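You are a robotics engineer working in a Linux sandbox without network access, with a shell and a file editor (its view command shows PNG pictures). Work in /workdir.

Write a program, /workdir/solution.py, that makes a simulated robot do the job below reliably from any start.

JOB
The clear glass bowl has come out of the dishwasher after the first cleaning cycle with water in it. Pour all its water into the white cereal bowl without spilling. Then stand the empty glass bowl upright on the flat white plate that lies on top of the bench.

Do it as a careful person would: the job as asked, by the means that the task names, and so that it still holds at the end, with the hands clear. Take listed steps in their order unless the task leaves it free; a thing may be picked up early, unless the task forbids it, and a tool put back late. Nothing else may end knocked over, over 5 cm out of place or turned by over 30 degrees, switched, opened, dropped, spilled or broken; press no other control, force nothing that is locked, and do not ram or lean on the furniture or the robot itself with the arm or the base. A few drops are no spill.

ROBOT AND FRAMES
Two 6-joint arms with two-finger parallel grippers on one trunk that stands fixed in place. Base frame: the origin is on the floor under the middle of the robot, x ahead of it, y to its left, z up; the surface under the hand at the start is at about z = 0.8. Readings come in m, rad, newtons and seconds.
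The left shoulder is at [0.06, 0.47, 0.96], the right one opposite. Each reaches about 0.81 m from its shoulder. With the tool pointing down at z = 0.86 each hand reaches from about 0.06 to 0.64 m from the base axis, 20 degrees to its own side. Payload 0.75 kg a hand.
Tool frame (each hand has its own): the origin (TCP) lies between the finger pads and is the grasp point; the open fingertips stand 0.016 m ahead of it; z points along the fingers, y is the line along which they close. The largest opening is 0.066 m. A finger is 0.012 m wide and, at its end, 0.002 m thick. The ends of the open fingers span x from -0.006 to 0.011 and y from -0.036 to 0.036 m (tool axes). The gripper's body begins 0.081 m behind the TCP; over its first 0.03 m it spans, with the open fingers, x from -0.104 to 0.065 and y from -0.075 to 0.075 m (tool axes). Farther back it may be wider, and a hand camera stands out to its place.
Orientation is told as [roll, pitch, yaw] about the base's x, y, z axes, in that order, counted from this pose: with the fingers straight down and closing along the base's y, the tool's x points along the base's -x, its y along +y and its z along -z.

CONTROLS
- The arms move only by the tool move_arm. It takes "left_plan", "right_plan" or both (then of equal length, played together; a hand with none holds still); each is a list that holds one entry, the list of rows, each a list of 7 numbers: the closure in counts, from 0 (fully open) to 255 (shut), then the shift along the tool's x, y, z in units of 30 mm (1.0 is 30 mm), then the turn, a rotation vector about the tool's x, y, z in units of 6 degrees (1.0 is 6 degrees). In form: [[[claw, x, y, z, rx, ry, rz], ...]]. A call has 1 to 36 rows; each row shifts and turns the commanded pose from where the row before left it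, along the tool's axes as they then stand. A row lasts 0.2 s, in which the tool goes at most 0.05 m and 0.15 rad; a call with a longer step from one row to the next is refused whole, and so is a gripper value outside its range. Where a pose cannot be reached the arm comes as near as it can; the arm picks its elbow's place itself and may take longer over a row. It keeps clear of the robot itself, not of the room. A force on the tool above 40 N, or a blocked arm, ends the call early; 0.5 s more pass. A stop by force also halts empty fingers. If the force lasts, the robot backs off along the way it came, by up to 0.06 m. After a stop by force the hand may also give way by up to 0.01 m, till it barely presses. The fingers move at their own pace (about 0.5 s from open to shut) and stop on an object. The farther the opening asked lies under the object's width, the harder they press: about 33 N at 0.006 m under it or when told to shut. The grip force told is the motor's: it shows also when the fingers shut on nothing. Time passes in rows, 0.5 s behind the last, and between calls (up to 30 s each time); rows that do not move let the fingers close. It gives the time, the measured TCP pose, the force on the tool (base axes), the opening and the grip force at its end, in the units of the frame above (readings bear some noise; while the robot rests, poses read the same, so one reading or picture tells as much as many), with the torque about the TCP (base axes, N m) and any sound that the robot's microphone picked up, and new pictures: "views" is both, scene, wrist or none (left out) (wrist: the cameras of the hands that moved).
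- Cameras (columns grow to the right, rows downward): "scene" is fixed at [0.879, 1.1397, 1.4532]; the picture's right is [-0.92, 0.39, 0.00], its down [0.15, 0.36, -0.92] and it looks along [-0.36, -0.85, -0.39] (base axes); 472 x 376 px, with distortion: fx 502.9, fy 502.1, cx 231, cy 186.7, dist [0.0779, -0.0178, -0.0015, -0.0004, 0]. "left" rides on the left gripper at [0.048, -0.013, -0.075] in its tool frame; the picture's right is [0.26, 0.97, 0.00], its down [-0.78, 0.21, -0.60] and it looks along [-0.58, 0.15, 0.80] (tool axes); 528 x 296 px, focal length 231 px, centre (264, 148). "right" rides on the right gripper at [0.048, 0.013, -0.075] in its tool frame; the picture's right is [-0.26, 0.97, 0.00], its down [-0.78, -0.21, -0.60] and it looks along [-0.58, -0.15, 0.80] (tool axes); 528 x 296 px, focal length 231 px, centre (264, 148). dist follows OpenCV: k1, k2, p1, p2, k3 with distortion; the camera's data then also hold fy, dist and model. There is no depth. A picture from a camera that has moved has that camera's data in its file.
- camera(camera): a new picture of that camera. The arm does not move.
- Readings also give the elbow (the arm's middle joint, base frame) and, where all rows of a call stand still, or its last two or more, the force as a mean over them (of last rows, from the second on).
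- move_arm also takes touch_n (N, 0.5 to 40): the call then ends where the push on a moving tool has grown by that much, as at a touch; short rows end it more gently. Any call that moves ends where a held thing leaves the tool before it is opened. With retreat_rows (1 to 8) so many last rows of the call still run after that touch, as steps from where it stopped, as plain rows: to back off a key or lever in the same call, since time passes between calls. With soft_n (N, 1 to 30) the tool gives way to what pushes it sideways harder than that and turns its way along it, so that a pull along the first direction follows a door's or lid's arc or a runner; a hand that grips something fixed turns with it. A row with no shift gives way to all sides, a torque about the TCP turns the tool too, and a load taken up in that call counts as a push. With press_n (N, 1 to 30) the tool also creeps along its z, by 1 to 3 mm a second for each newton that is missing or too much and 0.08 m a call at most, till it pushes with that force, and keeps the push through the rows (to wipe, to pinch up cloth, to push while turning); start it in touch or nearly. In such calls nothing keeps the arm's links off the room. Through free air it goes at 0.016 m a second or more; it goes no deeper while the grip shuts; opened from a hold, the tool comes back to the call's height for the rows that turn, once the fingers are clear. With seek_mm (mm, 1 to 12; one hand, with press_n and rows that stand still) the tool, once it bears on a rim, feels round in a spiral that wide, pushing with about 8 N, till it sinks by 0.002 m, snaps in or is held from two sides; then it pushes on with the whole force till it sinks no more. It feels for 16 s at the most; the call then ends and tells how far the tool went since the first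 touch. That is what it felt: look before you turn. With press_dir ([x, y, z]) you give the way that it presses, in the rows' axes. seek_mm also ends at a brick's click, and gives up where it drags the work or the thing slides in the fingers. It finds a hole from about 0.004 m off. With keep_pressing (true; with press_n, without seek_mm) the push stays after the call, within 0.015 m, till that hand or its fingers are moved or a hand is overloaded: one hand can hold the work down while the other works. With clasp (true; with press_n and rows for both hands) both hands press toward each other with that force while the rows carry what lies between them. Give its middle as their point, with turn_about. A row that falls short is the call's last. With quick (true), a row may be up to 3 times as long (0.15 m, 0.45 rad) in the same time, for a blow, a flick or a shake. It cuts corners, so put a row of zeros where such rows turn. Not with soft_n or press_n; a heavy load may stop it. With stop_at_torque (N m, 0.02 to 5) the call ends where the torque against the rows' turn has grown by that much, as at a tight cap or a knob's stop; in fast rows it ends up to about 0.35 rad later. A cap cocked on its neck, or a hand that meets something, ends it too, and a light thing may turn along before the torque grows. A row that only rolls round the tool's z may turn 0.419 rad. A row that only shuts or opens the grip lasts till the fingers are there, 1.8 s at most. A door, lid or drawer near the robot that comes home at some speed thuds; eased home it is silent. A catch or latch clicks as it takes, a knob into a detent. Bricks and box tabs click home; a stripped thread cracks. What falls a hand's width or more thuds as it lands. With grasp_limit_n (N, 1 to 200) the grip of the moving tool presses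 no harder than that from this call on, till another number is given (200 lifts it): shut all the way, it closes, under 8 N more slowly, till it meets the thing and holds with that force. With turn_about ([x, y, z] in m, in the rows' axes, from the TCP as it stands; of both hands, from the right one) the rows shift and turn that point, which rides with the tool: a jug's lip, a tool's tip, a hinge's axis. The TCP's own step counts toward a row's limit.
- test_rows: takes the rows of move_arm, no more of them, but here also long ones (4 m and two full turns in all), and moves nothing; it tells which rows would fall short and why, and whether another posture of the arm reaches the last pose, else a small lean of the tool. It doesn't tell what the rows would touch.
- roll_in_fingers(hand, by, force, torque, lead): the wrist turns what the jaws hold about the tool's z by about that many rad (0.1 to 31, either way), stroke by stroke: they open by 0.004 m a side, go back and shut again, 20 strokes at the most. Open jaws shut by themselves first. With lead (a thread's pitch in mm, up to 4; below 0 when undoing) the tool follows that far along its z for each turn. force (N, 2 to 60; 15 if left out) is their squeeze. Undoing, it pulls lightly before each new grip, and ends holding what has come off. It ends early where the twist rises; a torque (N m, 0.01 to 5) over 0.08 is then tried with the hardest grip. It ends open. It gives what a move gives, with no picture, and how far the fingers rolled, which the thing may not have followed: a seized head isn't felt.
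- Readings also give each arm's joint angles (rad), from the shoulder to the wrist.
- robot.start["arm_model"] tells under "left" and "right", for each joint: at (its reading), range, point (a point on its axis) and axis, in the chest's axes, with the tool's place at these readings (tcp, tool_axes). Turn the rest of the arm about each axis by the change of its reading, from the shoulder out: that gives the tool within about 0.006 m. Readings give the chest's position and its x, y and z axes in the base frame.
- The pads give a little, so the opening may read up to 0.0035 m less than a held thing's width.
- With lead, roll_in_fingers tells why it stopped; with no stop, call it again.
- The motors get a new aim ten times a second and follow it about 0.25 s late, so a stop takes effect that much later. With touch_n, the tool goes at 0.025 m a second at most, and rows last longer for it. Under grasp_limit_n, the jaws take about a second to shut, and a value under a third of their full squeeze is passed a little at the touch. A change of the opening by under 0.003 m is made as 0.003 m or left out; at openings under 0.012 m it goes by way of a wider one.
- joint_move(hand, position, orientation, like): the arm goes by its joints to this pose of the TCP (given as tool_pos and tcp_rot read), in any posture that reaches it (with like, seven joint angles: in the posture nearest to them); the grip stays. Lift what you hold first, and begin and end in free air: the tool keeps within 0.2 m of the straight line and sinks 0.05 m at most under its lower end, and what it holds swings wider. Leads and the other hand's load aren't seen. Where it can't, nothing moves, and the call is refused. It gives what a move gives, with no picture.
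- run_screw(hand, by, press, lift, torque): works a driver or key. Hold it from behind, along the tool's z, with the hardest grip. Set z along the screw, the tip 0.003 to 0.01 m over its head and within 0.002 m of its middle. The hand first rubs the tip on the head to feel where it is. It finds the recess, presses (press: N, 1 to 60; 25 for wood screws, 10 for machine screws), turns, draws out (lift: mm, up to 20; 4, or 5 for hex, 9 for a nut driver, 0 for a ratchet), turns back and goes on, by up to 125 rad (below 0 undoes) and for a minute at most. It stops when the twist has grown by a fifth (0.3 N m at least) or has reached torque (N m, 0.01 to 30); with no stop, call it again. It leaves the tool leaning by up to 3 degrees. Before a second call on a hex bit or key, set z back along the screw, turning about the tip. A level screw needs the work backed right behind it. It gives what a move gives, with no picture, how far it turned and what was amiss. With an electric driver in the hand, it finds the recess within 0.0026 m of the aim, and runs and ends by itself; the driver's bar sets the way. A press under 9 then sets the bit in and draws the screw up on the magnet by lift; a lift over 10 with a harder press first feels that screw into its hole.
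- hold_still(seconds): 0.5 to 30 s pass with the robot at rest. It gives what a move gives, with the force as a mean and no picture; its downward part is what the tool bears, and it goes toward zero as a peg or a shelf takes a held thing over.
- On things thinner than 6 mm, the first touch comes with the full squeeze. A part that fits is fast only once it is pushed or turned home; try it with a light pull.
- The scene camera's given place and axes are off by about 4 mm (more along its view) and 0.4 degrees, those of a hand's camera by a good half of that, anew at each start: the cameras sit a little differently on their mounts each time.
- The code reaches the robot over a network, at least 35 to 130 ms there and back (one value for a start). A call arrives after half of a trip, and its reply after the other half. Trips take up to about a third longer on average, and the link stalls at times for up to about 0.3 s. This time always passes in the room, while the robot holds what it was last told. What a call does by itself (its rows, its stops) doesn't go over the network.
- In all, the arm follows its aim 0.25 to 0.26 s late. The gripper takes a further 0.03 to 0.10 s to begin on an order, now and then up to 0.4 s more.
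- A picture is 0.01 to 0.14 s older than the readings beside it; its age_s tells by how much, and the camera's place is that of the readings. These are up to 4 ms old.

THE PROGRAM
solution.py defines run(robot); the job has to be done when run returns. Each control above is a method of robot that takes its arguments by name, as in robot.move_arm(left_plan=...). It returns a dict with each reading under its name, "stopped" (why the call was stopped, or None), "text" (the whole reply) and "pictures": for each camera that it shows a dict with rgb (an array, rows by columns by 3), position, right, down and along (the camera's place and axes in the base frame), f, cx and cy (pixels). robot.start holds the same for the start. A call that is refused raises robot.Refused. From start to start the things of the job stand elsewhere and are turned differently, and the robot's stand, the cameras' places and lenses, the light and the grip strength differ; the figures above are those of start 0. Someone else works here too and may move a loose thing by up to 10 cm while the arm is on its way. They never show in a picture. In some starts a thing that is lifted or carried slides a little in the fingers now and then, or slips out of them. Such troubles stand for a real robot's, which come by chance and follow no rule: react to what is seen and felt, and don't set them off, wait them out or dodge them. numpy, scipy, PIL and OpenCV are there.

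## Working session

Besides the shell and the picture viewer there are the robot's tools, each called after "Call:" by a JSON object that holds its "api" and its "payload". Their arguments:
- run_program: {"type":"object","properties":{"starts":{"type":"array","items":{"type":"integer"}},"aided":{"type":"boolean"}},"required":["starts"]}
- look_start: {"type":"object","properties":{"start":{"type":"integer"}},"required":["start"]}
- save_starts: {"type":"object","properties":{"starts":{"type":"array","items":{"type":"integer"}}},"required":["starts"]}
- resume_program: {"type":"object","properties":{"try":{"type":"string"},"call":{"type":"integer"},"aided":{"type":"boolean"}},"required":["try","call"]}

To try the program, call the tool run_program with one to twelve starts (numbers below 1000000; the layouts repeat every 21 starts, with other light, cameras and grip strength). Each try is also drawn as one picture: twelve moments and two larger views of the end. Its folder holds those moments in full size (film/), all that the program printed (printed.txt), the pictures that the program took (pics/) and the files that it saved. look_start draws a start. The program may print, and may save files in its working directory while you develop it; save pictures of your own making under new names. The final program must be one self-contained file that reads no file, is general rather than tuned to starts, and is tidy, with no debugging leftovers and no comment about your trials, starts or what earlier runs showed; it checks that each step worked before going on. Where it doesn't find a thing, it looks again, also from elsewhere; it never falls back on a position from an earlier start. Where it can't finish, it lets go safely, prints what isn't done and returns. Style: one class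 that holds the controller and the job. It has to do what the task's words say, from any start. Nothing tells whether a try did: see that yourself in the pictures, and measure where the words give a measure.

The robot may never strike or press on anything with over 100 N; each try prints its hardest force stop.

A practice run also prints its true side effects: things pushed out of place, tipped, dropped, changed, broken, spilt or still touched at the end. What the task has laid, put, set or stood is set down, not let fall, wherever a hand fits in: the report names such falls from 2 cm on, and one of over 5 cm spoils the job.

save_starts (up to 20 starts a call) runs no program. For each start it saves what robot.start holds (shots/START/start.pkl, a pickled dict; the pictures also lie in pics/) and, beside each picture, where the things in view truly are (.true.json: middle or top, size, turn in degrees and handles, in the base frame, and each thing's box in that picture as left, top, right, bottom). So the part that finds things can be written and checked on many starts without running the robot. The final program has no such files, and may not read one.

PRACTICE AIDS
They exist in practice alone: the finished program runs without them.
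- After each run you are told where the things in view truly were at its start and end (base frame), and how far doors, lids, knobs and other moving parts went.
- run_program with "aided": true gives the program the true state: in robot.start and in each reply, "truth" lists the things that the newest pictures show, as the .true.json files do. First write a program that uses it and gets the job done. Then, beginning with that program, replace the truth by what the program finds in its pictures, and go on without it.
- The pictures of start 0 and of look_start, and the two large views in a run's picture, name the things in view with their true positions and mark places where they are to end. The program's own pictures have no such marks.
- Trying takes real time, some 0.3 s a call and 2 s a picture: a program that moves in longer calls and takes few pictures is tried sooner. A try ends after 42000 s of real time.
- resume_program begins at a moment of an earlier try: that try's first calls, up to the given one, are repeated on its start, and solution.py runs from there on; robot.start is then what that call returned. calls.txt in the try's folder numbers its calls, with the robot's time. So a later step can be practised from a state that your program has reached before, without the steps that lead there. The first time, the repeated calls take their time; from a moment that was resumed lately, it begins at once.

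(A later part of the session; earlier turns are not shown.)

```bash
cd /workdir; ls; ls dev; cat dev/main.py
```

```text
dev
pics
runs
shots
solution.py
start0
aided.py
aided2.py
base.py
cache.pkl
cache.py
data.py
g0.png
kin.py
logs.py
m0.png
m1.png
main.py
motion.py
o.png
o2.png
out.txt
p1.py
p10.py
p11.py
p2.py
p3.py
p4.py
p5.py
p6.py
p7.py
p8.py
p9.py
recorder.py
see.py
slips.py
t1.py
t2.py
viz.py
w0.png
"""Pours the glass bowl's water into the cereal bowl, then stands the glass bowl on the plate.

The glass bowl is pinched by its wall and carried low. The hand that reaches the cereal bowl pours and sets the
glass bowl down; the hand that reaches the plate takes it from there. The bowl's own frame has its origin under its
foot, z up its axis and x from the pinched wall to the lip that it pours over.
"""
import cv2
import numpy as np
from scipy import ndimage
from scipy.spatial.transform import Rotation

UP = np.array([0.0, 0.0, 1.0])
TOOL_DOWN = np.diag([-1.0, 1.0, -1.0])
SIDE = {"left": 1, "right": -1}
OTHER = {"left": "right", "right": "left"}
UPPER_ARM, FOREARM, HAND = 0.306, 0.3, 0.2
OPEN, AJAR, LOOSE, SHUT = 0, 60, 110, 255

# The bench and the things on it, in metres. Rims and the glass bowl's wall are given as (radius, height).
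BENCH_Z, STAND_X, STAND_Z = 0.8, 0.19, 0.84
CELL = 0.005
BENCH = np.stack(np.meshgrid(np.arange(0.2, 0.69, CELL), np.arange(-0.52, 0.521, CELL), indexing="ij"), -1)
RIM = {"plate": (0.1, 0.019), "cereal": (0.075, 0.067), "glass": (0.074, 0.078)}
WALL = [(0.04, 0.0), (0.06, 0.02), (0.07, 0.045), (0.08, 0.078)]
PLATE_WELL = 0.006
PINCH, LIP = np.array([-0.077, 0.0, 0.079]), np.array([0.078, 0.0, 0.079])

GRIP_DEPTH, GRIP_LEAN, GRIP_SLANT = 0.042, np.radians(20), np.radians(12)
CLEARANCE = 0.02
SLIDE_LIMIT, SLIDE_UNKNOWN = 0.013, 0.025
CHECK_TILT, FULL_TILT = 32, 105
TRIES = 8


def about(axis, angle):
    """Rotation matrices about a base axis (0, 1, 2) for one angle or an array of them."""
    turns = Rotation.from_rotvec(np.outer(angle, np.eye(3)[axis]))
    return turns.as_matrix().reshape(np.shape(angle) + (3, 3))


def bearing(vector):
    return np.arctan2(vector[..., 1], vector[..., 0])


def length(vector):
    return np.linalg.norm(vector, axis=-1)


def ease(count):
    """Fractions from 0 to 1 that start and end slowly."""
    return (1 - np.cos(np.linspace(0, np.pi, int(count) + 1))) / 2


def above(spots, height=0.0):
    """Points at a height over spots of the bench."""
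    return np.insert(spots, 2, BENCH_Z + height, axis=-1)


def circle(radius, height, angles=np.linspace(0, 2 * np.pi, 64, endpoint=False)):
    return np.stack([radius * np.cos(angles), radius * np.sin(angles), np.full(len(angles), height)], -1)


def lattice(*axes):
    return np.stack(np.meshgrid(*axes, indexing="ij"), -1).reshape(-1, len(axes))


def refine(score, trials, spread):
    """The best parameters and their score, found by sampling ever closer round the best trials."""
    rng = np.random.default_rng(0)
    for scale in 0.65 ** np.arange(6):
        best = trials[np.argsort(score(trials))[-16:]]
        trials = np.concatenate([best, np.repeat(best, 30, 0) + scale * rng.normal(0, spread, (480, len(spread)))])
    scores = score(trials)
    return trials[scores.argmax()], scores.max()


def project(view, points):
    offset = points - view["position"]
    depth = np.maximum(offset @ view["along"], 1e-3)
    x, y = offset @ view["right"] / depth, offset @ view["down"] / depth
    if "dist" in view:
        k1, k2, p1, p2, k3 = view["dist"]
        r = np.minimum(x * x + y * y, 2.0)
        gain = 1 + k1 * r + k2 * r ** 2 + k3 * r ** 3
        x, y = x * gain + 2 * p1 * x * y + p2 * (r + 2 * x * x), y * gain + p1 * (r + 2 * y * y) + 2 * p2 * x * y
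    return np.stack([view["f"] * x + view["cx"], view.get("fy", view["f"]) * y + view["cy"]], -1) - 0.5


def sample(layer, pixels):
    """A layer's values at rows of pixels; zero outside the picture."""
    return cv2.remap(layer, np.clip(pixels, -9, 9999).astype(np.float32), None, cv2.INTER_LINEAR)


def line_field(rgb, blur, floor):
    """How clearly a line runs through each pixel, as a vector at twice the angle of the line's normal."""
    grey = cv2.GaussianBlur(np.log(rgb.mean(2, dtype=np.float32) + floor), (0, 0), 0.7)
    gx, gy = cv2.Sobel(grey, -1, 1, 0) / 8, cv2.Sobel(grey, -1, 0, 1) / 8
    tensor = cv2.GaussianBlur(np.dstack([gx * gx - gy * gy, 2 * gx * gy, gx * gx + gy * gy]), (0, 0), blur)
    return tensor[..., :2] / (tensor[..., 2:] + 0.014 ** 2)


def line_match(field, curves):
    """How well the lines of a field follow curves of pixels, from -1 to 1 at each of their points."""
    tangent = np.gradient(curves, axis=1)
    twice, lines = 2 * np.arctan2(tangent[..., 0], -tangent[..., 1]), sample(field, curves)
    return lines[..., 0] * np.cos(twice) + lines[..., 1] * np.sin(twice)


def study(picture):
    """Adds layers to a picture: what the fingers leave in sight, china, bare wood, edges and lines of glass."""
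    def morph(mask, operation, size):
        return cv2.morphologyEx(mask.astype(np.float32), operation, np.ones((size, size)))

    soft = cv2.GaussianBlur(picture["rgb"].astype(np.float32) + 4, (0, 0), 1.0)
    light, warmth = soft.mean(2), np.log(soft[..., 0] / soft[..., 2])
    bench = sample(np.dstack([light, warmth]), project(picture, above(BENCH[16::2, ::2]))).reshape(-1, 2)
    bench = bench[bench[:, 0] >= 0.55 * np.percentile(bench[:, 0], 98)]
    wood_light, wood_warmth = np.median(bench[bench[:, 1] > np.percentile(bench[:, 1], 90) - 0.12], axis=0)
    seen = 1 - morph(morph(light < 0.45 * wood_light, cv2.MORPH_OPEN, 7), cv2.MORPH_DILATE, 7)
    pale = np.clip((wood_warmth - warmth - 0.09) / 0.15, 0, 1)
    white = pale * np.clip((light / max(wood_light, 1) - 0.7) / 0.25, 0, 1)
    china = morph(morph(white > 0.85, cv2.MORPH_CLOSE, 5), cv2.MORPH_OPEN, 15)
    edges = line_field(picture["rgb"], 0.7, 4) * seen[..., None]
    lines = edges * (1 - morph(china, cv2.MORPH_GRADIENT, 11))[..., None]
    grain = cv2.GaussianBlur(np.dstack([lines, seen]), (0, 0), 30)
    lines -= seen[..., None] * grain[..., :2] / (grain[..., 2:] + 1e-3)
    return dict(picture, seen=seen, warmth=warmth, white=white * seen, dull=(1 - white) * seen,
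                wood=(1 - pale) * seen, edges=edges, lines=lines)


def rim_match(view, name, place, margin):
    """How well a thing's rim fits a view; place(ring) lays a ring of the thing at each pose that is tried."""
    radius, height = RIM[name]
    rim = project(view, place(circle(radius, height)))
    if name == "glass":
        return line_match(view["lines"], rim).mean(1)
    inside = sample(view["white"], project(view, place(circle(radius - margin, height))))
    outside = sample(view["dull"], project(view, place(circle(radius + margin, height))))
    return (0.6 * inside * outside + 0.4 * line_match(view["edges"], rim)).mean(1)


class Job:
    def __init__(self, robot):
        self.robot = robot
        self.state = robot.start
        self.aim = {hand: self.pose(hand) for hand in SIDE}
        self.claw = {hand: OPEN for hand in SIDE}
        self.shoulder, self.eye = {}, {}
        for hand in SIDE:
            self.shoulder[hand] = np.add(robot.start["arm_model"][hand]["point"][1], robot.start["chest position"])
            (tcp, axes), picture = self.pose(hand), robot.start["pictures"][hand]
            ray = picture["along"] - 0.19 * picture["down"]
            self.eye[hand] = axes.T @ (picture["position"] - tcp), axes.T @ ray / length(ray)
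        self.at, self.in_scene = {}, {}
        self.bare, self.surveys = None, 0
        self.parked, self.holder = set(), None
        self.yaw, self.slide, self.sag = 0.0, 0.0, 0.02
        self.to_do = ["pour the water into the cereal bowl", "stand the glass bowl on the plate"]

    # The arms

    def pose(self, hand):
        return (np.array(self.state[hand + "_tool_pos"]),
                Rotation.from_euler("xyz", self.state[hand + "_tcp_rot"]).as_matrix() @ TOOL_DOWN)

    def joints(self, hand, tcp, axes):
        """Joint angles for tool poses, and how far the wrist then is from the shoulder."""
        wrist = tcp - HAND * axes[..., 2] - self.shoulder[hand]
        waist, reach = bearing(wrist), length(wrist)
        bend = np.arccos(np.clip((reach ** 2 - UPPER_ARM ** 2 - FOREARM ** 2) / (2 * UPPER_ARM * FOREARM), -1, 1))
        upper = np.arccos(wrist[..., 2] / reach) - np.arctan2(FOREARM * np.sin(bend),
                                                              UPPER_ARM + FOREARM * np.cos(bend))
        rest = np.swapaxes(about(2, waist) @ about(1, upper + bend), -1, -2) @ axes
        return np.stack([waist, upper, bend, bearing(rest[..., 2]), np.arccos(np.clip(rest[..., 2, 2], -1, 1)),
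                         np.arctan2(rest[..., 2, 1], -rest[..., 2, 0])], -1), reach

    def forward(self, hand, q):
        upper = about(2, q[:, 0]) @ about(1, q[:, 1])
        fore = upper @ about(1, q[:, 2])
        axes = fore @ about(2, q[:, 3]) @ about(1, q[:, 4]) @ about(2, q[:, 5])
        return self.shoulder[hand] + UPPER_ARM * upper[..., 2] + FOREARM * fore[..., 2] + HAND * axes[..., 2], axes

    def margin(self, hand, tcp, axes):
        """What the arm has to spare at these poses, in millimetres of reach or the like of a joint's range."""
        q, reach = self.joints(hand, tcp, axes)
        _, upper, bend, roll, wrist, spin = np.moveaxis(np.degrees(q), -1, 0)
        return np.min([590 - 1000 * reach, 4 * (79 - upper), 2 * (155 - bend), 2 * (170 - abs(roll)),
                       2 * (wrist - 10), 4 * (124 - wrist), 2 * (170 - abs(spin))], axis=0)

    def follow(self, hand, tcp, axes, step=0.045, rest=0, views="none"):
        """Leads the tool through poses; tells whether it got through them all."""
        rows, (p, r) = [], self.aim[hand]
        for p_next, r_next in zip(np.reshape(tcp, (-1, 3)), np.reshape(axes, (-1, 3, 3))):
            spin = Rotation.from_matrix(r.T @ r_next).as_rotvec()
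            count = int(np.ceil(max(1, length(p_next - p) / step, length(spin) / 0.14)))
            shift, spin = (p_next - p) / count, spin / count
            for _ in range(count):
                rows.append([self.claw[hand], *(r.T @ shift / 0.03).tolist(), *(np.degrees(spin) / 6).tolist()])
                p, r = p + shift, r @ Rotation.from_rotvec(spin).as_matrix()
        rows += [[self.claw[hand], 0, 0, 0, 0, 0, 0]] * rest
        self.parked.discard(hand)
        for first in range(0, len(rows), 36):
            self.state = self.robot.move_arm(**{hand + "_plan": [rows[first:first + 36]]}, views=views)
            if self.state["stopped"] or "out of reach" in self.state["text"]:
                self.aim[hand] = self.pose(hand)
                return False
        self.aim[hand] = p, r
        return True

    def travel(self, hand, tcp, axes, views="none"):
        """Takes an empty hand through free air, by its joints and never under the straight line."""
        start = self.aim[hand][0]
        q0, q1 = self.joints(hand, *self.aim[hand])[0], self.joints(hand, tcp, axes)[0]
        t = ease(max(4, abs(q1 - q0).max() / 0.085, length(tcp - start) / 0.027))[1:]
        path, turns = self.forward(hand, q0 + np.outer(t, q1 - q0))
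        path[:, 2] = np.maximum(path[:, 2], start[2] + t * (tcp[2] - start[2]))
        return self.follow(hand, path, turns, views=views)

    def park(self, hand):
        if hand not in self.parked and self.travel(hand, np.array([0.27, 0.3 * SIDE[hand], 1.12]), TOOL_DOWN):
            self.parked.add(hand)

    # Seeing

    def look(self, hand, target, distance, axes=None):
        """Brings a hand's camera to a view of a point through its open fingers."""
        self.park(OTHER[hand])
        place, ray = self.eye[hand]
        if axes is None:
            axes = about(2, bearing(target - self.shoulder[hand])) @ about(1, -0.1) @ TOOL_DOWN
        tcp = target - axes @ (place + distance * ray)
        wrist = tcp - HAND * axes[:, 2] - self.shoulder[hand]
        tcp[:2] -= max(0, length(wrist) - 0.565) * wrist[:2] / length(wrist[:2])
        self.claw[hand] = OPEN
        self.travel(hand, tcp, axes, "wrist")
        return self.view(hand)

    def picture(self, camera):
        if camera not in self.state.get("pictures", {}):
            self.state = {**self.state, "pictures": self.robot.camera(camera=camera)["pictures"]}
        return self.state["pictures"][camera]

    def view(self, camera):
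        """The camera's newest picture with its layers, and the point that its errors of aim turn about."""
        return dict(study(self.picture(camera)), pivot=self.pose(camera)[0] if camera in SIDE else None)

    def fit(self, view, name, spot, span):
        """Where a thing stands within a span of a spot, and how well it fits. A hand's camera may be tilted."""
        riding = view["pivot"] is not None
        pivot = view["pivot"] if riding else np.zeros(3)
        base = self.ground(spot) if name == "glass" else 0.0

        def score(trials):
            tilt = Rotation.from_rotvec(np.insert(trials[:, 2:], 2, 0, axis=1)).as_matrix()
            feet = above(spot + trials[:, None, :2], base) - pivot
            match = rim_match(view, name, lambda ring: pivot + (feet + ring) @ tilt, 0.004 if riding else 0.008)
            return match - (3 if name == "glass" else 1) * length(trials[:, 2:]) ** 2

        steps = np.arange(-span, span + 0.001, 0.004 if name == "glass" else 0.008)
        best, match = refine(score, lattice(steps, steps, [0], [0]), [0.004, 0.004, 0.04 * riding, 0.04 * riding])
        return spot + best[:2], match

    def survey(self):
        """Finds the three things and the bare bench; each new survey looks from other places."""
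        rows, distance = [((0.44,), 0.45), ((0.36, 0.53), 0.36), ((0.4, 0.58), 0.3)][min(self.surveys, 2)]
        sweep = np.array([0.1, 0.3]) if len(rows) == 1 else np.array([0.0, 0.15, 0.3]) + 0.015 * (self.surveys % 5)
        self.surveys += 1
        views = [self.look(hand, above(np.array([x, y * SIDE[hand]])), distance, about(2, -0.3 * SIDE[hand]) @ TOOL_DOWN)
                 for hand in ("right", "left") for x in rows for y in sweep]
        scene = self.view("scene")
        spots, free = above(BENCH.reshape(-1, 1, 2)), np.ones(BENCH.shape[:2], bool)
        for name, (radius, height) in RIM.items():
            total, weight = 0, 1
            for view in views + [scene] * (name != "glass"):
                match = rim_match(view, name, lambda ring: spots + ring[::2], 0.012).reshape(free.shape)
                total += ndimage.maximum_filter(match, 9)
                weight += sample(view["seen"], project(view, spots + circle(radius, height)[::8])).mean(1)
            merit = ndimage.uniform_filter(total / weight.reshape(free.shape), 5)
            self.at[name] = BENCH[free][merit[free].argmax()]
            if name != "plate" or len(self.to_do) > 1:
                free &= length(BENCH - self.at[name]) > radius + 0.04
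        for name in ("cereal", "plate"):
            self.in_scene[name] = self.fit(scene, name, self.at[name], 0.05)
< truncated lines 325-383 >
...w["seen"], pixels) > 0.99, sample(view["warmth"], pixels), np.nan)
        return np.nanmedian(warmth[3:]) - np.nanmedian(warmth[:3]) > 0.06

    def is_holding(self, hand):
        return self.state[hand + "_gripper_width"] > 0.0015

    def is_firm(self, hand, limit=SLIDE_LIMIT):
        """Measures from the near rim how far the bowl has slid in the fingers; tells whether the grip is good."""
        picture, (tcp, axes) = self.picture(hand), self.pose(hand)
        field, wall = line_field(picture["rgb"], 2.5, 20), about(1, -GRIP_LEAN)
        bowl_axes = axes @ self.grip_axes(hand).T
        arc = circle(-PINCH[0], PINCH[2], np.pi - SIDE[hand] * np.radians(np.linspace(-25, 75, 36))) - PINCH

        def score(trials):
            turn = Rotation.from_rotvec(trials[:, 1:] @ wall[:, :2].T).as_matrix()
            rim = arc @ np.swapaxes(turn, 1, 2) + (GRIP_DEPTH - trials[:, None, :1]) * wall[:, 2]
            match = line_match(field, project(picture, tcp + rim @ bowl_axes.T)).mean(1)
            return match - 0.25 * abs(trials[:, 1:]).sum(1) - 2 * np.maximum(trials[:, 0], 0)

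        trials = lattice(np.arange(-0.012, 0.03, 0.002), np.linspace(-0.3, 0.3, 11), np.linspace(-0.1, 0.2, 5))
        (slide, swing, hang), match = refine(score, trials, [0.001, 0.02, 0.02])
        self.slide = np.clip(slide, 0, SLIDE_UNKNOWN) if match > 0.35 else SLIDE_UNKNOWN
        return self.is_holding(hand) and self.slide < limit and max(abs(swing), hang) < 0.25

    # Planning

    def grip_axes(self, hand):
        """The tool's axes in the bowl's frame."""
        return about(1, -GRIP_LEAN) @ about(2, -SIDE[hand] * np.pi / 2) @ TOOL_DOWN @ about(1, -GRIP_SLANT)

    def tool(self, hand, feet, bowl_axes):
        """The tool's poses for poses of the bowl that it holds."""
        pinch = PINCH - (GRIP_DEPTH - self.slide) * about(1, -GRIP_LEAN)[:, 2]
        return feet + bowl_axes @ pinch, bowl_axes @ self.grip_axes(hand)

    def ground(self, spot):
        return PLATE_WELL if length(spot - self.at["plate"]) < RIM["plate"][0] else 0.0

    def gap(self, spots):
        """The free way from spots to the cereal bowl or the plate, whichever is nearer."""
        return np.min([length(spots - self.at[name]) - RIM[name][0] for name in ("cereal", "plate")], axis=0)

    def grips(self, hand, spots):
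        """The ways that the bowl's frame may point for a hand at each spot, and how good each is."""
        spots = spots[..., None, :]
        yaws = bearing(spots - self.shoulder[hand][:2]) + SIDE[hand] * np.radians(np.arange(-45, 151, 7.5))
        tcp, axes = self.tool(hand, above(spots), about(2, yaws))
        merit = np.minimum(self.margin(hand, tcp + 0.05 * UP, axes), self.margin(hand, tcp - 0.1 * axes[..., 2], axes))
        finger = spots - 0.11 * np.stack([np.cos(yaws), np.sin(yaws)], -1)
        return yaws, np.minimum(merit, np.where(self.gap(spots) > 0, 2000 * (self.gap(finger) - 0.015), np.inf))

    def best_yaw(self, hand, spot, wanted):
        yaws, merit = self.grips(hand, spot)
        return yaws[np.argmax(np.minimum(merit, 50) - 12 * abs(yaws - wanted))]

    def reaches(self, hand):
        return self.grips(hand, self.at["glass"])[1].max() > 5

    def free_spot(self, hands, near):
        """A bare spot for the glass bowl that the hands reach well, near the given places."""
        spots = BENCH[::3, ::3][self.bare[::3, ::3]]
        spots = spots[(self.gap(spots) > 0.1) & (length(spots - near[0]) < 0.4)]
        if not len(spots):
            raise RuntimeError("there is no room on the bench for the glass bowl")
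        margin = np.min([self.grips(hand, spots)[1].max(1) for hand in hands], axis=0)
        merit = np.minimum(margin, 50) + 600 * np.minimum(self.gap(spots), 0.13) + 2 * np.minimum(margin, 15)
        return spots[np.argmax(merit - 100 * sum(length(spots - place) for place in near))]

    def glide(self, spots, bowl_axes):
        """Feet for the bowl over a row of spots: low, yet clear of what is under it, and rising in good time."""
        points = np.concatenate([circle(*ring)[::4] for ring in WALL]) @ np.swapaxes(bowl_axes, -1, -2)
        under = points[..., :2] + spots[:, None]
        floor = np.where(under[..., 0] < STAND_X, STAND_Z - BENCH_Z, 0.005)
        for name in ("cereal", "plate"):
            floor = np.maximum(floor, RIM[name][1] * (length(under - self.at[name]) < RIM[name][0] + 0.015))
        need, index = (floor + CLEARANCE + self.sag - points[..., 2]).max(1), np.arange(len(spots))
        return above(spots, (need - 0.012 * abs(index[:, None] - index)).max(1))

    def pour_path(self, yaws, tilts):
        """Poses of the bowl that bring its lip over the middle of the cereal bowl as it tilts."""
        yaw = np.interp(tilts, [0, FULL_TILT], yaws)
        bowl_axes = about(2, yaw) @ about(1, np.radians(tilts))
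        short = np.interp(tilts, [0, 20, 40, 60, 100], [0.1, 0.05, 0.02, 0.008, 0.0])
        lips = self.at["cereal"] - short[:, None] * np.stack([np.cos(yaw), np.sin(yaw)], -1)
        return self.glide(lips - (bowl_axes @ LIP)[:, :2], bowl_axes), bowl_axes

    def plan_pour(self, hand):
        """The arm's margin for the best pour, and the ways that the bowl points at its start and end."""
        plans, ahead = [], bearing(self.at["cereal"] - self.shoulder[hand][:2])
        for first, change in lattice(np.arange(50, 131, 10), [0, 15, 30]):
            yaws = ahead + SIDE[hand] * np.radians([first, first + change])
            feet, bowl_axes = self.pour_path(yaws, np.linspace(0, FULL_TILT, 9))
            margin = self.margin(hand, *self.tool(hand, feet, bowl_axes)).min()
            merit = min(margin, 55) - 0.1 * change - 100 * length(feet[0, :2] - self.at["glass"])
            plans.append((merit, margin, tuple(yaws)))
        return max(plans)[1:]

    # Handling the glass bowl

    def take(self, hand, wanted):
        """Pinches the bowl's wall and lifts it, with its frame pointing about the wanted way; tells whether it holds."""
        self.slide = 0.0
        self.find_glass(hand, self.tool(hand, UP, about(2, self.best_yaw(hand, self.at["glass"], wanted)))[1])
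        if hand in self.parked or not self.reaches(hand):
            return False
        self.yaw = self.best_yaw(hand, self.at["glass"], wanted)
        tcp, axes = self.standing(hand)
        for height, tolerance in ((0.1, 0.028), (0.08, 0.012)):
            if not self.follow(hand, tcp - height * axes[:, 2], axes, step=0.025, views="wrist"):
                return False
            view, before = self.view(hand), self.at["glass"]
            spot, match = self.fit(view, "glass", before, 0.016)
            elsewhere, rival = self.fit(view, "glass", before, 0.1)
            self.at["glass"] = elsewhere if rival > 1.2 * match else spot
            if match < 0.18 or length(self.at["glass"] - before) > tolerance:
                return False
            tcp, axes = self.standing(hand)
        self.claw[hand] = AJAR
        down = np.linspace(0.07, 0, 7)[:, None]
        if not (self.follow(hand, tcp - down * axes[:, 2], [axes] * len(down)) and self.settle(hand, tcp)):
            self.release(hand)
            return False
        self.claw[hand], self.holder = SHUT, hand
        self.follow(hand, *self.aim[hand], rest=1)
        if self.is_holding(hand) and self.follow(hand, self.aim[hand][0] + 0.048 * UP, axes, 0.012, views="wrist"):
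            self.sag = np.clip(self.aim[hand][0][2] - self.pose(hand)[0][2] - 0.01, 0.012, 0.03)
            if self.is_firm(hand):
                return True
        self.set_down(hand)
        return False

    def standing(self, hand):
        """The tool's pose on the bowl as it stands at its spot."""
        return self.tool(hand, above(self.at["glass"], self.ground(self.at["glass"])), about(2, self.yaw))

    def settle(self, hand, tcp):
        """Makes up for the joints' friction; fails where something keeps the tool far from its place."""
        for _ in range(2):
            error = tcp - self.pose(hand)[0]
            if length(error) < 0.004:
                break
            if length(error) > 0.025 or not self.follow(hand, self.aim[hand][0] + error, self.aim[hand][1]):
                return False
        return True

    def carry(self, hand, goal, yaw):
        """Carries the bowl upright to a spot, round the cereal bowl where the arm allows it, else over it."""
        for _ in range(3):
            start, cereal = self.at["glass"], self.at["cereal"]
            t = ease(max(4, length(goal - start) / 0.018, abs(yaw - self.yaw) / 0.085))
            a, b = complex(*(start - cereal)), complex(*(goal - cereal))
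            arc = a * (b / a) ** t
            bowl_axes, options = about(2, self.yaw + t * (yaw - self.yaw)), []
            for spots in (start + np.outer(t, goal - start), cereal + np.column_stack([arc.real, arc.imag])):
                feet = self.glide(spots, bowl_axes)
                margin = self.margin(hand, *self.tool(hand, feet, bowl_axes)).min()
                options.append((min(margin, 30) - 300 * feet[:, 2].max(), feet))
            feet = max(options, key=lambda option: option[0])[1]
            if self.follow(hand, *self.tool(hand, feet, bowl_axes), step=0.032, views="both"):
                self.at["glass"], self.yaw = goal, yaw
                return True
            self.locate_held(hand)
            if not self.is_holding(hand):
                break
        return False

    def locate_held(self, hand):
        """Takes the bowl's spot and yaw from the hand's readings; gives its tilt in degrees."""
        tcp, axes = self.pose(hand)
        bowl_axes = axes @ self.grip_axes(hand).T
        self.at["glass"] = (tcp - self.tool(hand, np.zeros(3), bowl_axes)[0])[:2]
        self.yaw += (bearing(bowl_axes[:, 1]) - self.yaw + np.pi / 2) % (2 * np.pi) - np.pi
        return np.degrees(np.arccos(np.clip(bowl_axes[2, 2], -1, 1)))

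    def set_down(self, hand):
        """Lowers the bowl where it is until it stands, and lets go."""
        if self.is_holding(hand):
            self.slide = min(self.slide, 0.012)
            tcp, axes = self.standing(hand)
            self.follow(hand, tcp - 0.012 * UP, axes, step=0.007)
        self.release(hand)

    def release(self, hand):
        tcp, axes = self.aim[hand]
        self.claw[hand], self.holder = LOOSE, None
        self.follow(hand, tcp + 0.006 * UP, axes, rest=2)
        self.follow(hand, tcp - 0.1 * axes[:, 2] + 0.02 * UP, axes, step=0.015)

    def put(self, hand, spot):
        if self.is_holding(hand) and not self.carry(hand, spot, self.best_yaw(hand, spot, self.yaw)):
            self.put_aside(hand)
        else:
            self.set_down(hand)

    def put_aside(self, hand):
        """Sets the bowl down on the nearest free spot."""
        here = self.at["glass"]
        on_bench = self.bare.ravel()[length(BENCH - here).argmin()]
        if self.is_holding(hand) and not (on_bench and self.gap(here) > 0.085):
            spot = self.free_spot([hand], [here, here])
            self.carry(hand, spot, self.best_yaw(hand, spot, self.yaw))
        self.set_down(hand)

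    def bring_within_reach(self, hand, next_place):
        """Has the other hand move the bowl if this one can't get at it; tells whether it can by now."""
        if self.reaches(hand):
            return True
        giver = OTHER[hand]
        if not self.reaches(giver):
            self.survey()
        elif self.take(giver, bearing(self.at["glass"] - self.shoulder[giver][:2])):
            self.put(giver, self.free_spot(SIDE, [self.at["glass"], next_place]))
        return False

    def pour(self, hand, yaws, limit):
        """Tilts the held bowl over the cereal bowl and rights it again; tells whether it was tilted all the way."""
        for _ in range(3):
            stage = self.pour_path(yaws, np.zeros(1))[0][0, :2]
            if not (self.carry(hand, stage, yaws[0]) and self.is_firm(hand, limit)):
                return False
            if not self.has_moved("cereal"):
                break
            yaws = self.plan_pour(hand)[1]
        else:
            return False
        cereal = self.at["cereal"]
        poured = (self.tilt(hand, yaws, CHECK_TILT * ease(9), views="both")
                  and self.is_firm(hand, limit + 0.005) and not self.has_moved("cereal")
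                  and self.tilt(hand, yaws, np.linspace(CHECK_TILT, FULL_TILT, 19), rest=4))
        moved, self.at["cereal"] = self.at["cereal"], cereal
        for _ in range(3):
            tilt = self.locate_held(hand)
            if self.tilt(hand, yaws, tilt * ease(4 + tilt / 8)[::-1], views="wrist"):
                break
        self.at.update(glass=stage, cereal=moved)
        self.yaw = yaws[0]
        return poured

    def tilt(self, hand, yaws, tilts, **options):
        tcp, axes = self.tool(hand, *self.pour_path(yaws, tilts))
        return self.follow(hand, tcp[1:], axes[1:], **options)

    # The job

    def empty_glass(self, placer):
        hand = max(SIDE, key=lambda hand: self.plan_pour(hand)[0])
        for attempt in range(2 * TRIES):
            if not self.bring_within_reach(hand, self.at["cereal"]):
                continue
            if attempt == 0 or self.has_moved("cereal") or not self.measured:
                self.measure(hand, "cereal")
            margin, yaws = self.plan_pour(hand)
            if margin < 0:
                raise RuntimeError("no arm can pour where the cereal bowl stands")
            handover = self.free_spot({hand, placer}, [self.pour_path(yaws, np.zeros(1))[0][0, :2], self.at["plate"]])
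            if not self.take(hand, yaws[0]):
                continue
            poured = self.pour(hand, yaws, SLIDE_LIMIT + 0.001 * attempt)
            if poured and self.is_firm(hand, SLIDE_UNKNOWN) and self.gap(handover) > 0.1:
                self.put(hand, handover)
            else:
                self.put_aside(hand)
            if poured and not self.has_water(self.find_glass(hand, self.aim[hand][1])):
                return
        raise RuntimeError("the glass bowl could not be emptied")

    def stand_on_plate(self, hand):
        for attempt in range(2 * TRIES):
            if not self.bring_within_reach(hand, self.at["plate"]):
                continue
            if not self.take(hand, bearing(self.at["glass"] - self.shoulder[hand][:2])):
                continue
            for _ in range(3):
                goal = self.at["plate"]
                if not (self.carry(hand, goal, self.best_yaw(hand, goal, SIDE[hand] * np.pi / 4))
                        and self.is_firm(hand, SLIDE_UNKNOWN) | True and self.has_moved("plate")):
                    break
            self.set_down(hand)
            self.find_glass(hand, self.aim[hand][1])
            self.has_moved("plate")
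            if length(self.at["glass"] - self.at["plate"]) < 0.035:
                return
        raise RuntimeError("the glass bowl would not stand in the middle of the plate")
```

```bash
cd /workdir/dev; cat recorder.py; cat logs.py; cat viz.py; cat data.py; ls ../tries 2>/dev/null | tail; ls ..
```

```text
import pickle as _pickle, builtins as _builtins, time as _time, traceback as _traceback
np.set_printoptions(precision=3, suppress=True, linewidth=160)
class _Recorder:
    def __init__(self, robot):
        self._robot = robot; self.start = robot.start; self.Refused = robot.Refused
        self.log = [('start', {}, robot.start)]; self.tag = ''; self.truth = {}
        self.out = open('out.txt', 'w'); self._update(robot.start)
    def _update(self, o):
        for t in o.get('truth') or []: self.truth[t['name']] = t
    def say(self, *a): self.out.write(' '.join(str(x) for x in a) + '\n'); self.out.flush()
    def __getattr__(self, name):
        def call(**k):
            import sys
            f = sys._getframe(1); names = []
            while f and len(names) < 4: names.append(f.f_code.co_name); f = f.f_back
            o = getattr(self._robot, name)(**k); self._update(o)
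            self.log.append((name + ':' + (self.tag or '<'.join(names)), k, o))
            extra = [l for l in o.get('text', '').split('\n') if not l.startswith(('left_', 'right_', 'chest', 'time_s', 'left joints', 'right joints', 'taken'))]
            if extra: self.say('  NOTE', len(self.log) - 1, self.log[-1][0], extra)
            return o
        return call
    def dump(self): _pickle.dump(self.log, open('log.pkl', 'wb'))
import pickle, glob, numpy as np
NAMES={'glass':'glass bowl','cereal':'used cereal bowl','plate':'side plate'}
def runs(pat='00[78]_start*'): return sorted(glob.glob('/workdir/runs/'+pat),key=lambda p:int(p.split('start')[-1]))
def load(d):
    log=pickle.load(open(d+'/log.pkl','rb')); tr={}; out=[]
    for name,k,o in log:
        for t in o.get('truth') or []: tr[t['name']]=t
        out.append((name.split(':')[-1],k,o,dict(tr)))
    return out
import numpy as np, cv2
def project(p,P):
    d=np.asarray(P,float)-p['position']
    z=d@p['along']; x=d@p['right']/z; y=d@p['down']/z
    if 'dist' in p:
        k1,k2,p1,p2,k3=p['dist']; r=x*x+y*y; g=1+k1*r+k2*r*r+k3*r**3
        x,y=x*g+2*p1*x*y+p2*(r+2*x*x), y*g+p1*(r+2*y*y)+2*p2*x*y
    uv=np.stack([p['f']*x+p['cx'],p.get('fy',p['f'])*y+p['cy']],-1)
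    uv[z<0.01]=np.nan
    return uv
def circ(c,r,z,n=60):
    a=np.linspace(0,2*np.pi,n,endpoint=False)
    return np.stack([c[0]+r*np.cos(a),c[1]+r*np.sin(a),np.full(n,z)],-1)
def dots(im,uv,k,col):
    for u,v in uv:
        if np.isfinite(u) and abs(u)<5000 and abs(v)<5000: cv2.circle(im,(int(round((u)*k-.5)),int(round((v)*k-.5))),1,col,-1)
def overlay(p,tr,k=2):
    im=cv2.resize(p['rgb'],None,fx=k,fy=k,interpolation=cv2.INTER_CUBIC)
    for n,t in tr.items():
        if n in('glass bowl','used cereal bowl','side plate'):
            dots(im,project(p,circ(t['centre'],t['size'][0]/2,t['foot_top_z'][1])),k,(255,0,0))
    return im
def grid(ims,n):
    h=max(i.shape[0] for i in ims);w=max(i.shape[1] for i in ims)
    ims=[np.pad(i,((0,h-i.shape[0]),(0,w-i.shape[1]),(0,0))) for i in ims]
    while len(ims)%n: ims.append(np.zeros_like(ims[0]))
    return np.vstack([np.hstack(ims[i:i+n]) for i in range(0,len(ims),n)])
def save(f,im): cv2.imwrite(f,im[:,:,::-1])
import pickle, json, glob, numpy as np, cv2
def load(s):
    st=pickle.load(open(f'/workdir/shots/{s}/start.pkl','rb'))
    tr={}
    for c in ['scene','left','right']:
        for t in json.load(open(f'/workdir/shots/{s}/pics/000_{c}.true.json'))['things']:
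            tr.setdefault(t['name'],t)
    return st,tr
dev
pics
runs
shots
solution.py
start0
```

```bash
cd /workdir/dev; sed -n 262,335p main.py
```

```text
    def survey(self):
        """Finds the three things and the bare bench; each new survey looks from other places."""
        rows, distance = [((0.44,), 0.45), ((0.36, 0.53), 0.36), ((0.4, 0.58), 0.3)][min(self.surveys, 2)]
        sweep = np.array([0.1, 0.3]) if len(rows) == 1 else np.array([0.0, 0.15, 0.3]) + 0.015 * (self.surveys % 5)
        self.surveys += 1
        views = [self.look(hand, above(np.array([x, y * SIDE[hand]])), distance, about(2, -0.3 * SIDE[hand]) @ TOOL_DOWN)
                 for hand in ("right", "left") for x in rows for y in sweep]
        scene = self.view("scene")
        spots, free = above(BENCH.reshape(-1, 1, 2)), np.ones(BENCH.shape[:2], bool)
        for name, (radius, height) in RIM.items():
            total, weight = 0, 1
            for view in views + [scene] * (name != "glass"):
                match = rim_match(view, name, lambda ring: spots + ring[::2], 0.012).reshape(free.shape)
                total += ndimage.maximum_filter(match, 9)
                weight += sample(view["seen"], project(view, spots + circle(radius, height)[::8])).mean(1)
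            merit = ndimage.uniform_filter(total / weight.reshape(free.shape), 5)
            self.at[name] = BENCH[free][merit[free].argmax()]
            if name != "plate" or len(self.to_do) > 1:
                free &= length(BENCH - self.at[name]) > radius + 0.04
        for name in ("cereal", "plate"):
            self.in_scene[name] = self.fit(scene, name, self.at[name], 0.05)
        if self.bare is None:
            wood = np.max([sample(view["wood"], project(view, above(BENCH))) for view in views + [scene]], axis=0)
            wood = ndimage.median_filter(wood > 0.5, 3)
            for name in RIM:
                wood |= length(BENCH - self.at[name]) < RIM[name][0]
            self.bare = ndimage.distance_transform_edt(wood) * CELL > 0.075

    def measure(self, hand, name):
        """Measures the place of the cereal bowl or the plate from nearby, helped by the scene camera."""
        for _ in range(TRIES):
            guess = self.at[name]
            view = self.look(hand, above(guess, RIM[name][1]), 0.12 + 2 * RIM[name][0])
            spot, match = self.fit(view, name, guess, 0.12)
            if match < 0.45:
                self.survey()
                continue
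            self.at[name] = spot
            if length(spot - guess) > 0.04:
                continue
            scene = self.view("scene")
            self.in_scene[name] = seen, match = self.fit(scene, name, spot, 0.04)
            if match > 0.4 and length(seen - spot) < 0.05:
                sight = spot - scene["position"][:2]
                sight /= length(sight)
                self.at[name] = spot + 0.55 * (seen - spot) - 0.35 * sight * (sight @ (seen - spot))
            return
        raise RuntimeError(f"the {name} could not be made out")

    def has_moved(self, name):
        """Tells by the scene camera whether the cereal bowl or the plate has moved, and follows it."""
        scene, (before, match_before) = self.view("scene"), self.in_scene[name]
        now, match = self.fit(scene, name, before, 0.11)
        if min(match, match_before) < 0.35 or length(now - before) < 0.012:
            return False
        self.at[name] = self.at[name] + now - before
        self.in_scene[name] = now, match
        return True

    def find_glass(self, hand, axes=None):
        """Looks at the standing glass bowl from nearby, following or seeking it if it is not where it was."""
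        for _ in range(TRIES):
            guess = self.at["glass"]
            view = self.look(hand, above(guess, self.ground(guess) + RIM["glass"][1]), 0.22, axes)
            spot, match = self.fit(view, "glass", guess, 0.12)
            if match < 0.26:
                self.survey()
            else:
                self.at["glass"] = spot
                if length(spot - guess) < 0.035:
                    return view
            if self.margin(hand, above(self.at["glass"], 0.1), TOOL_DOWN) < -100:
                hand, axes = OTHER[hand], None
```

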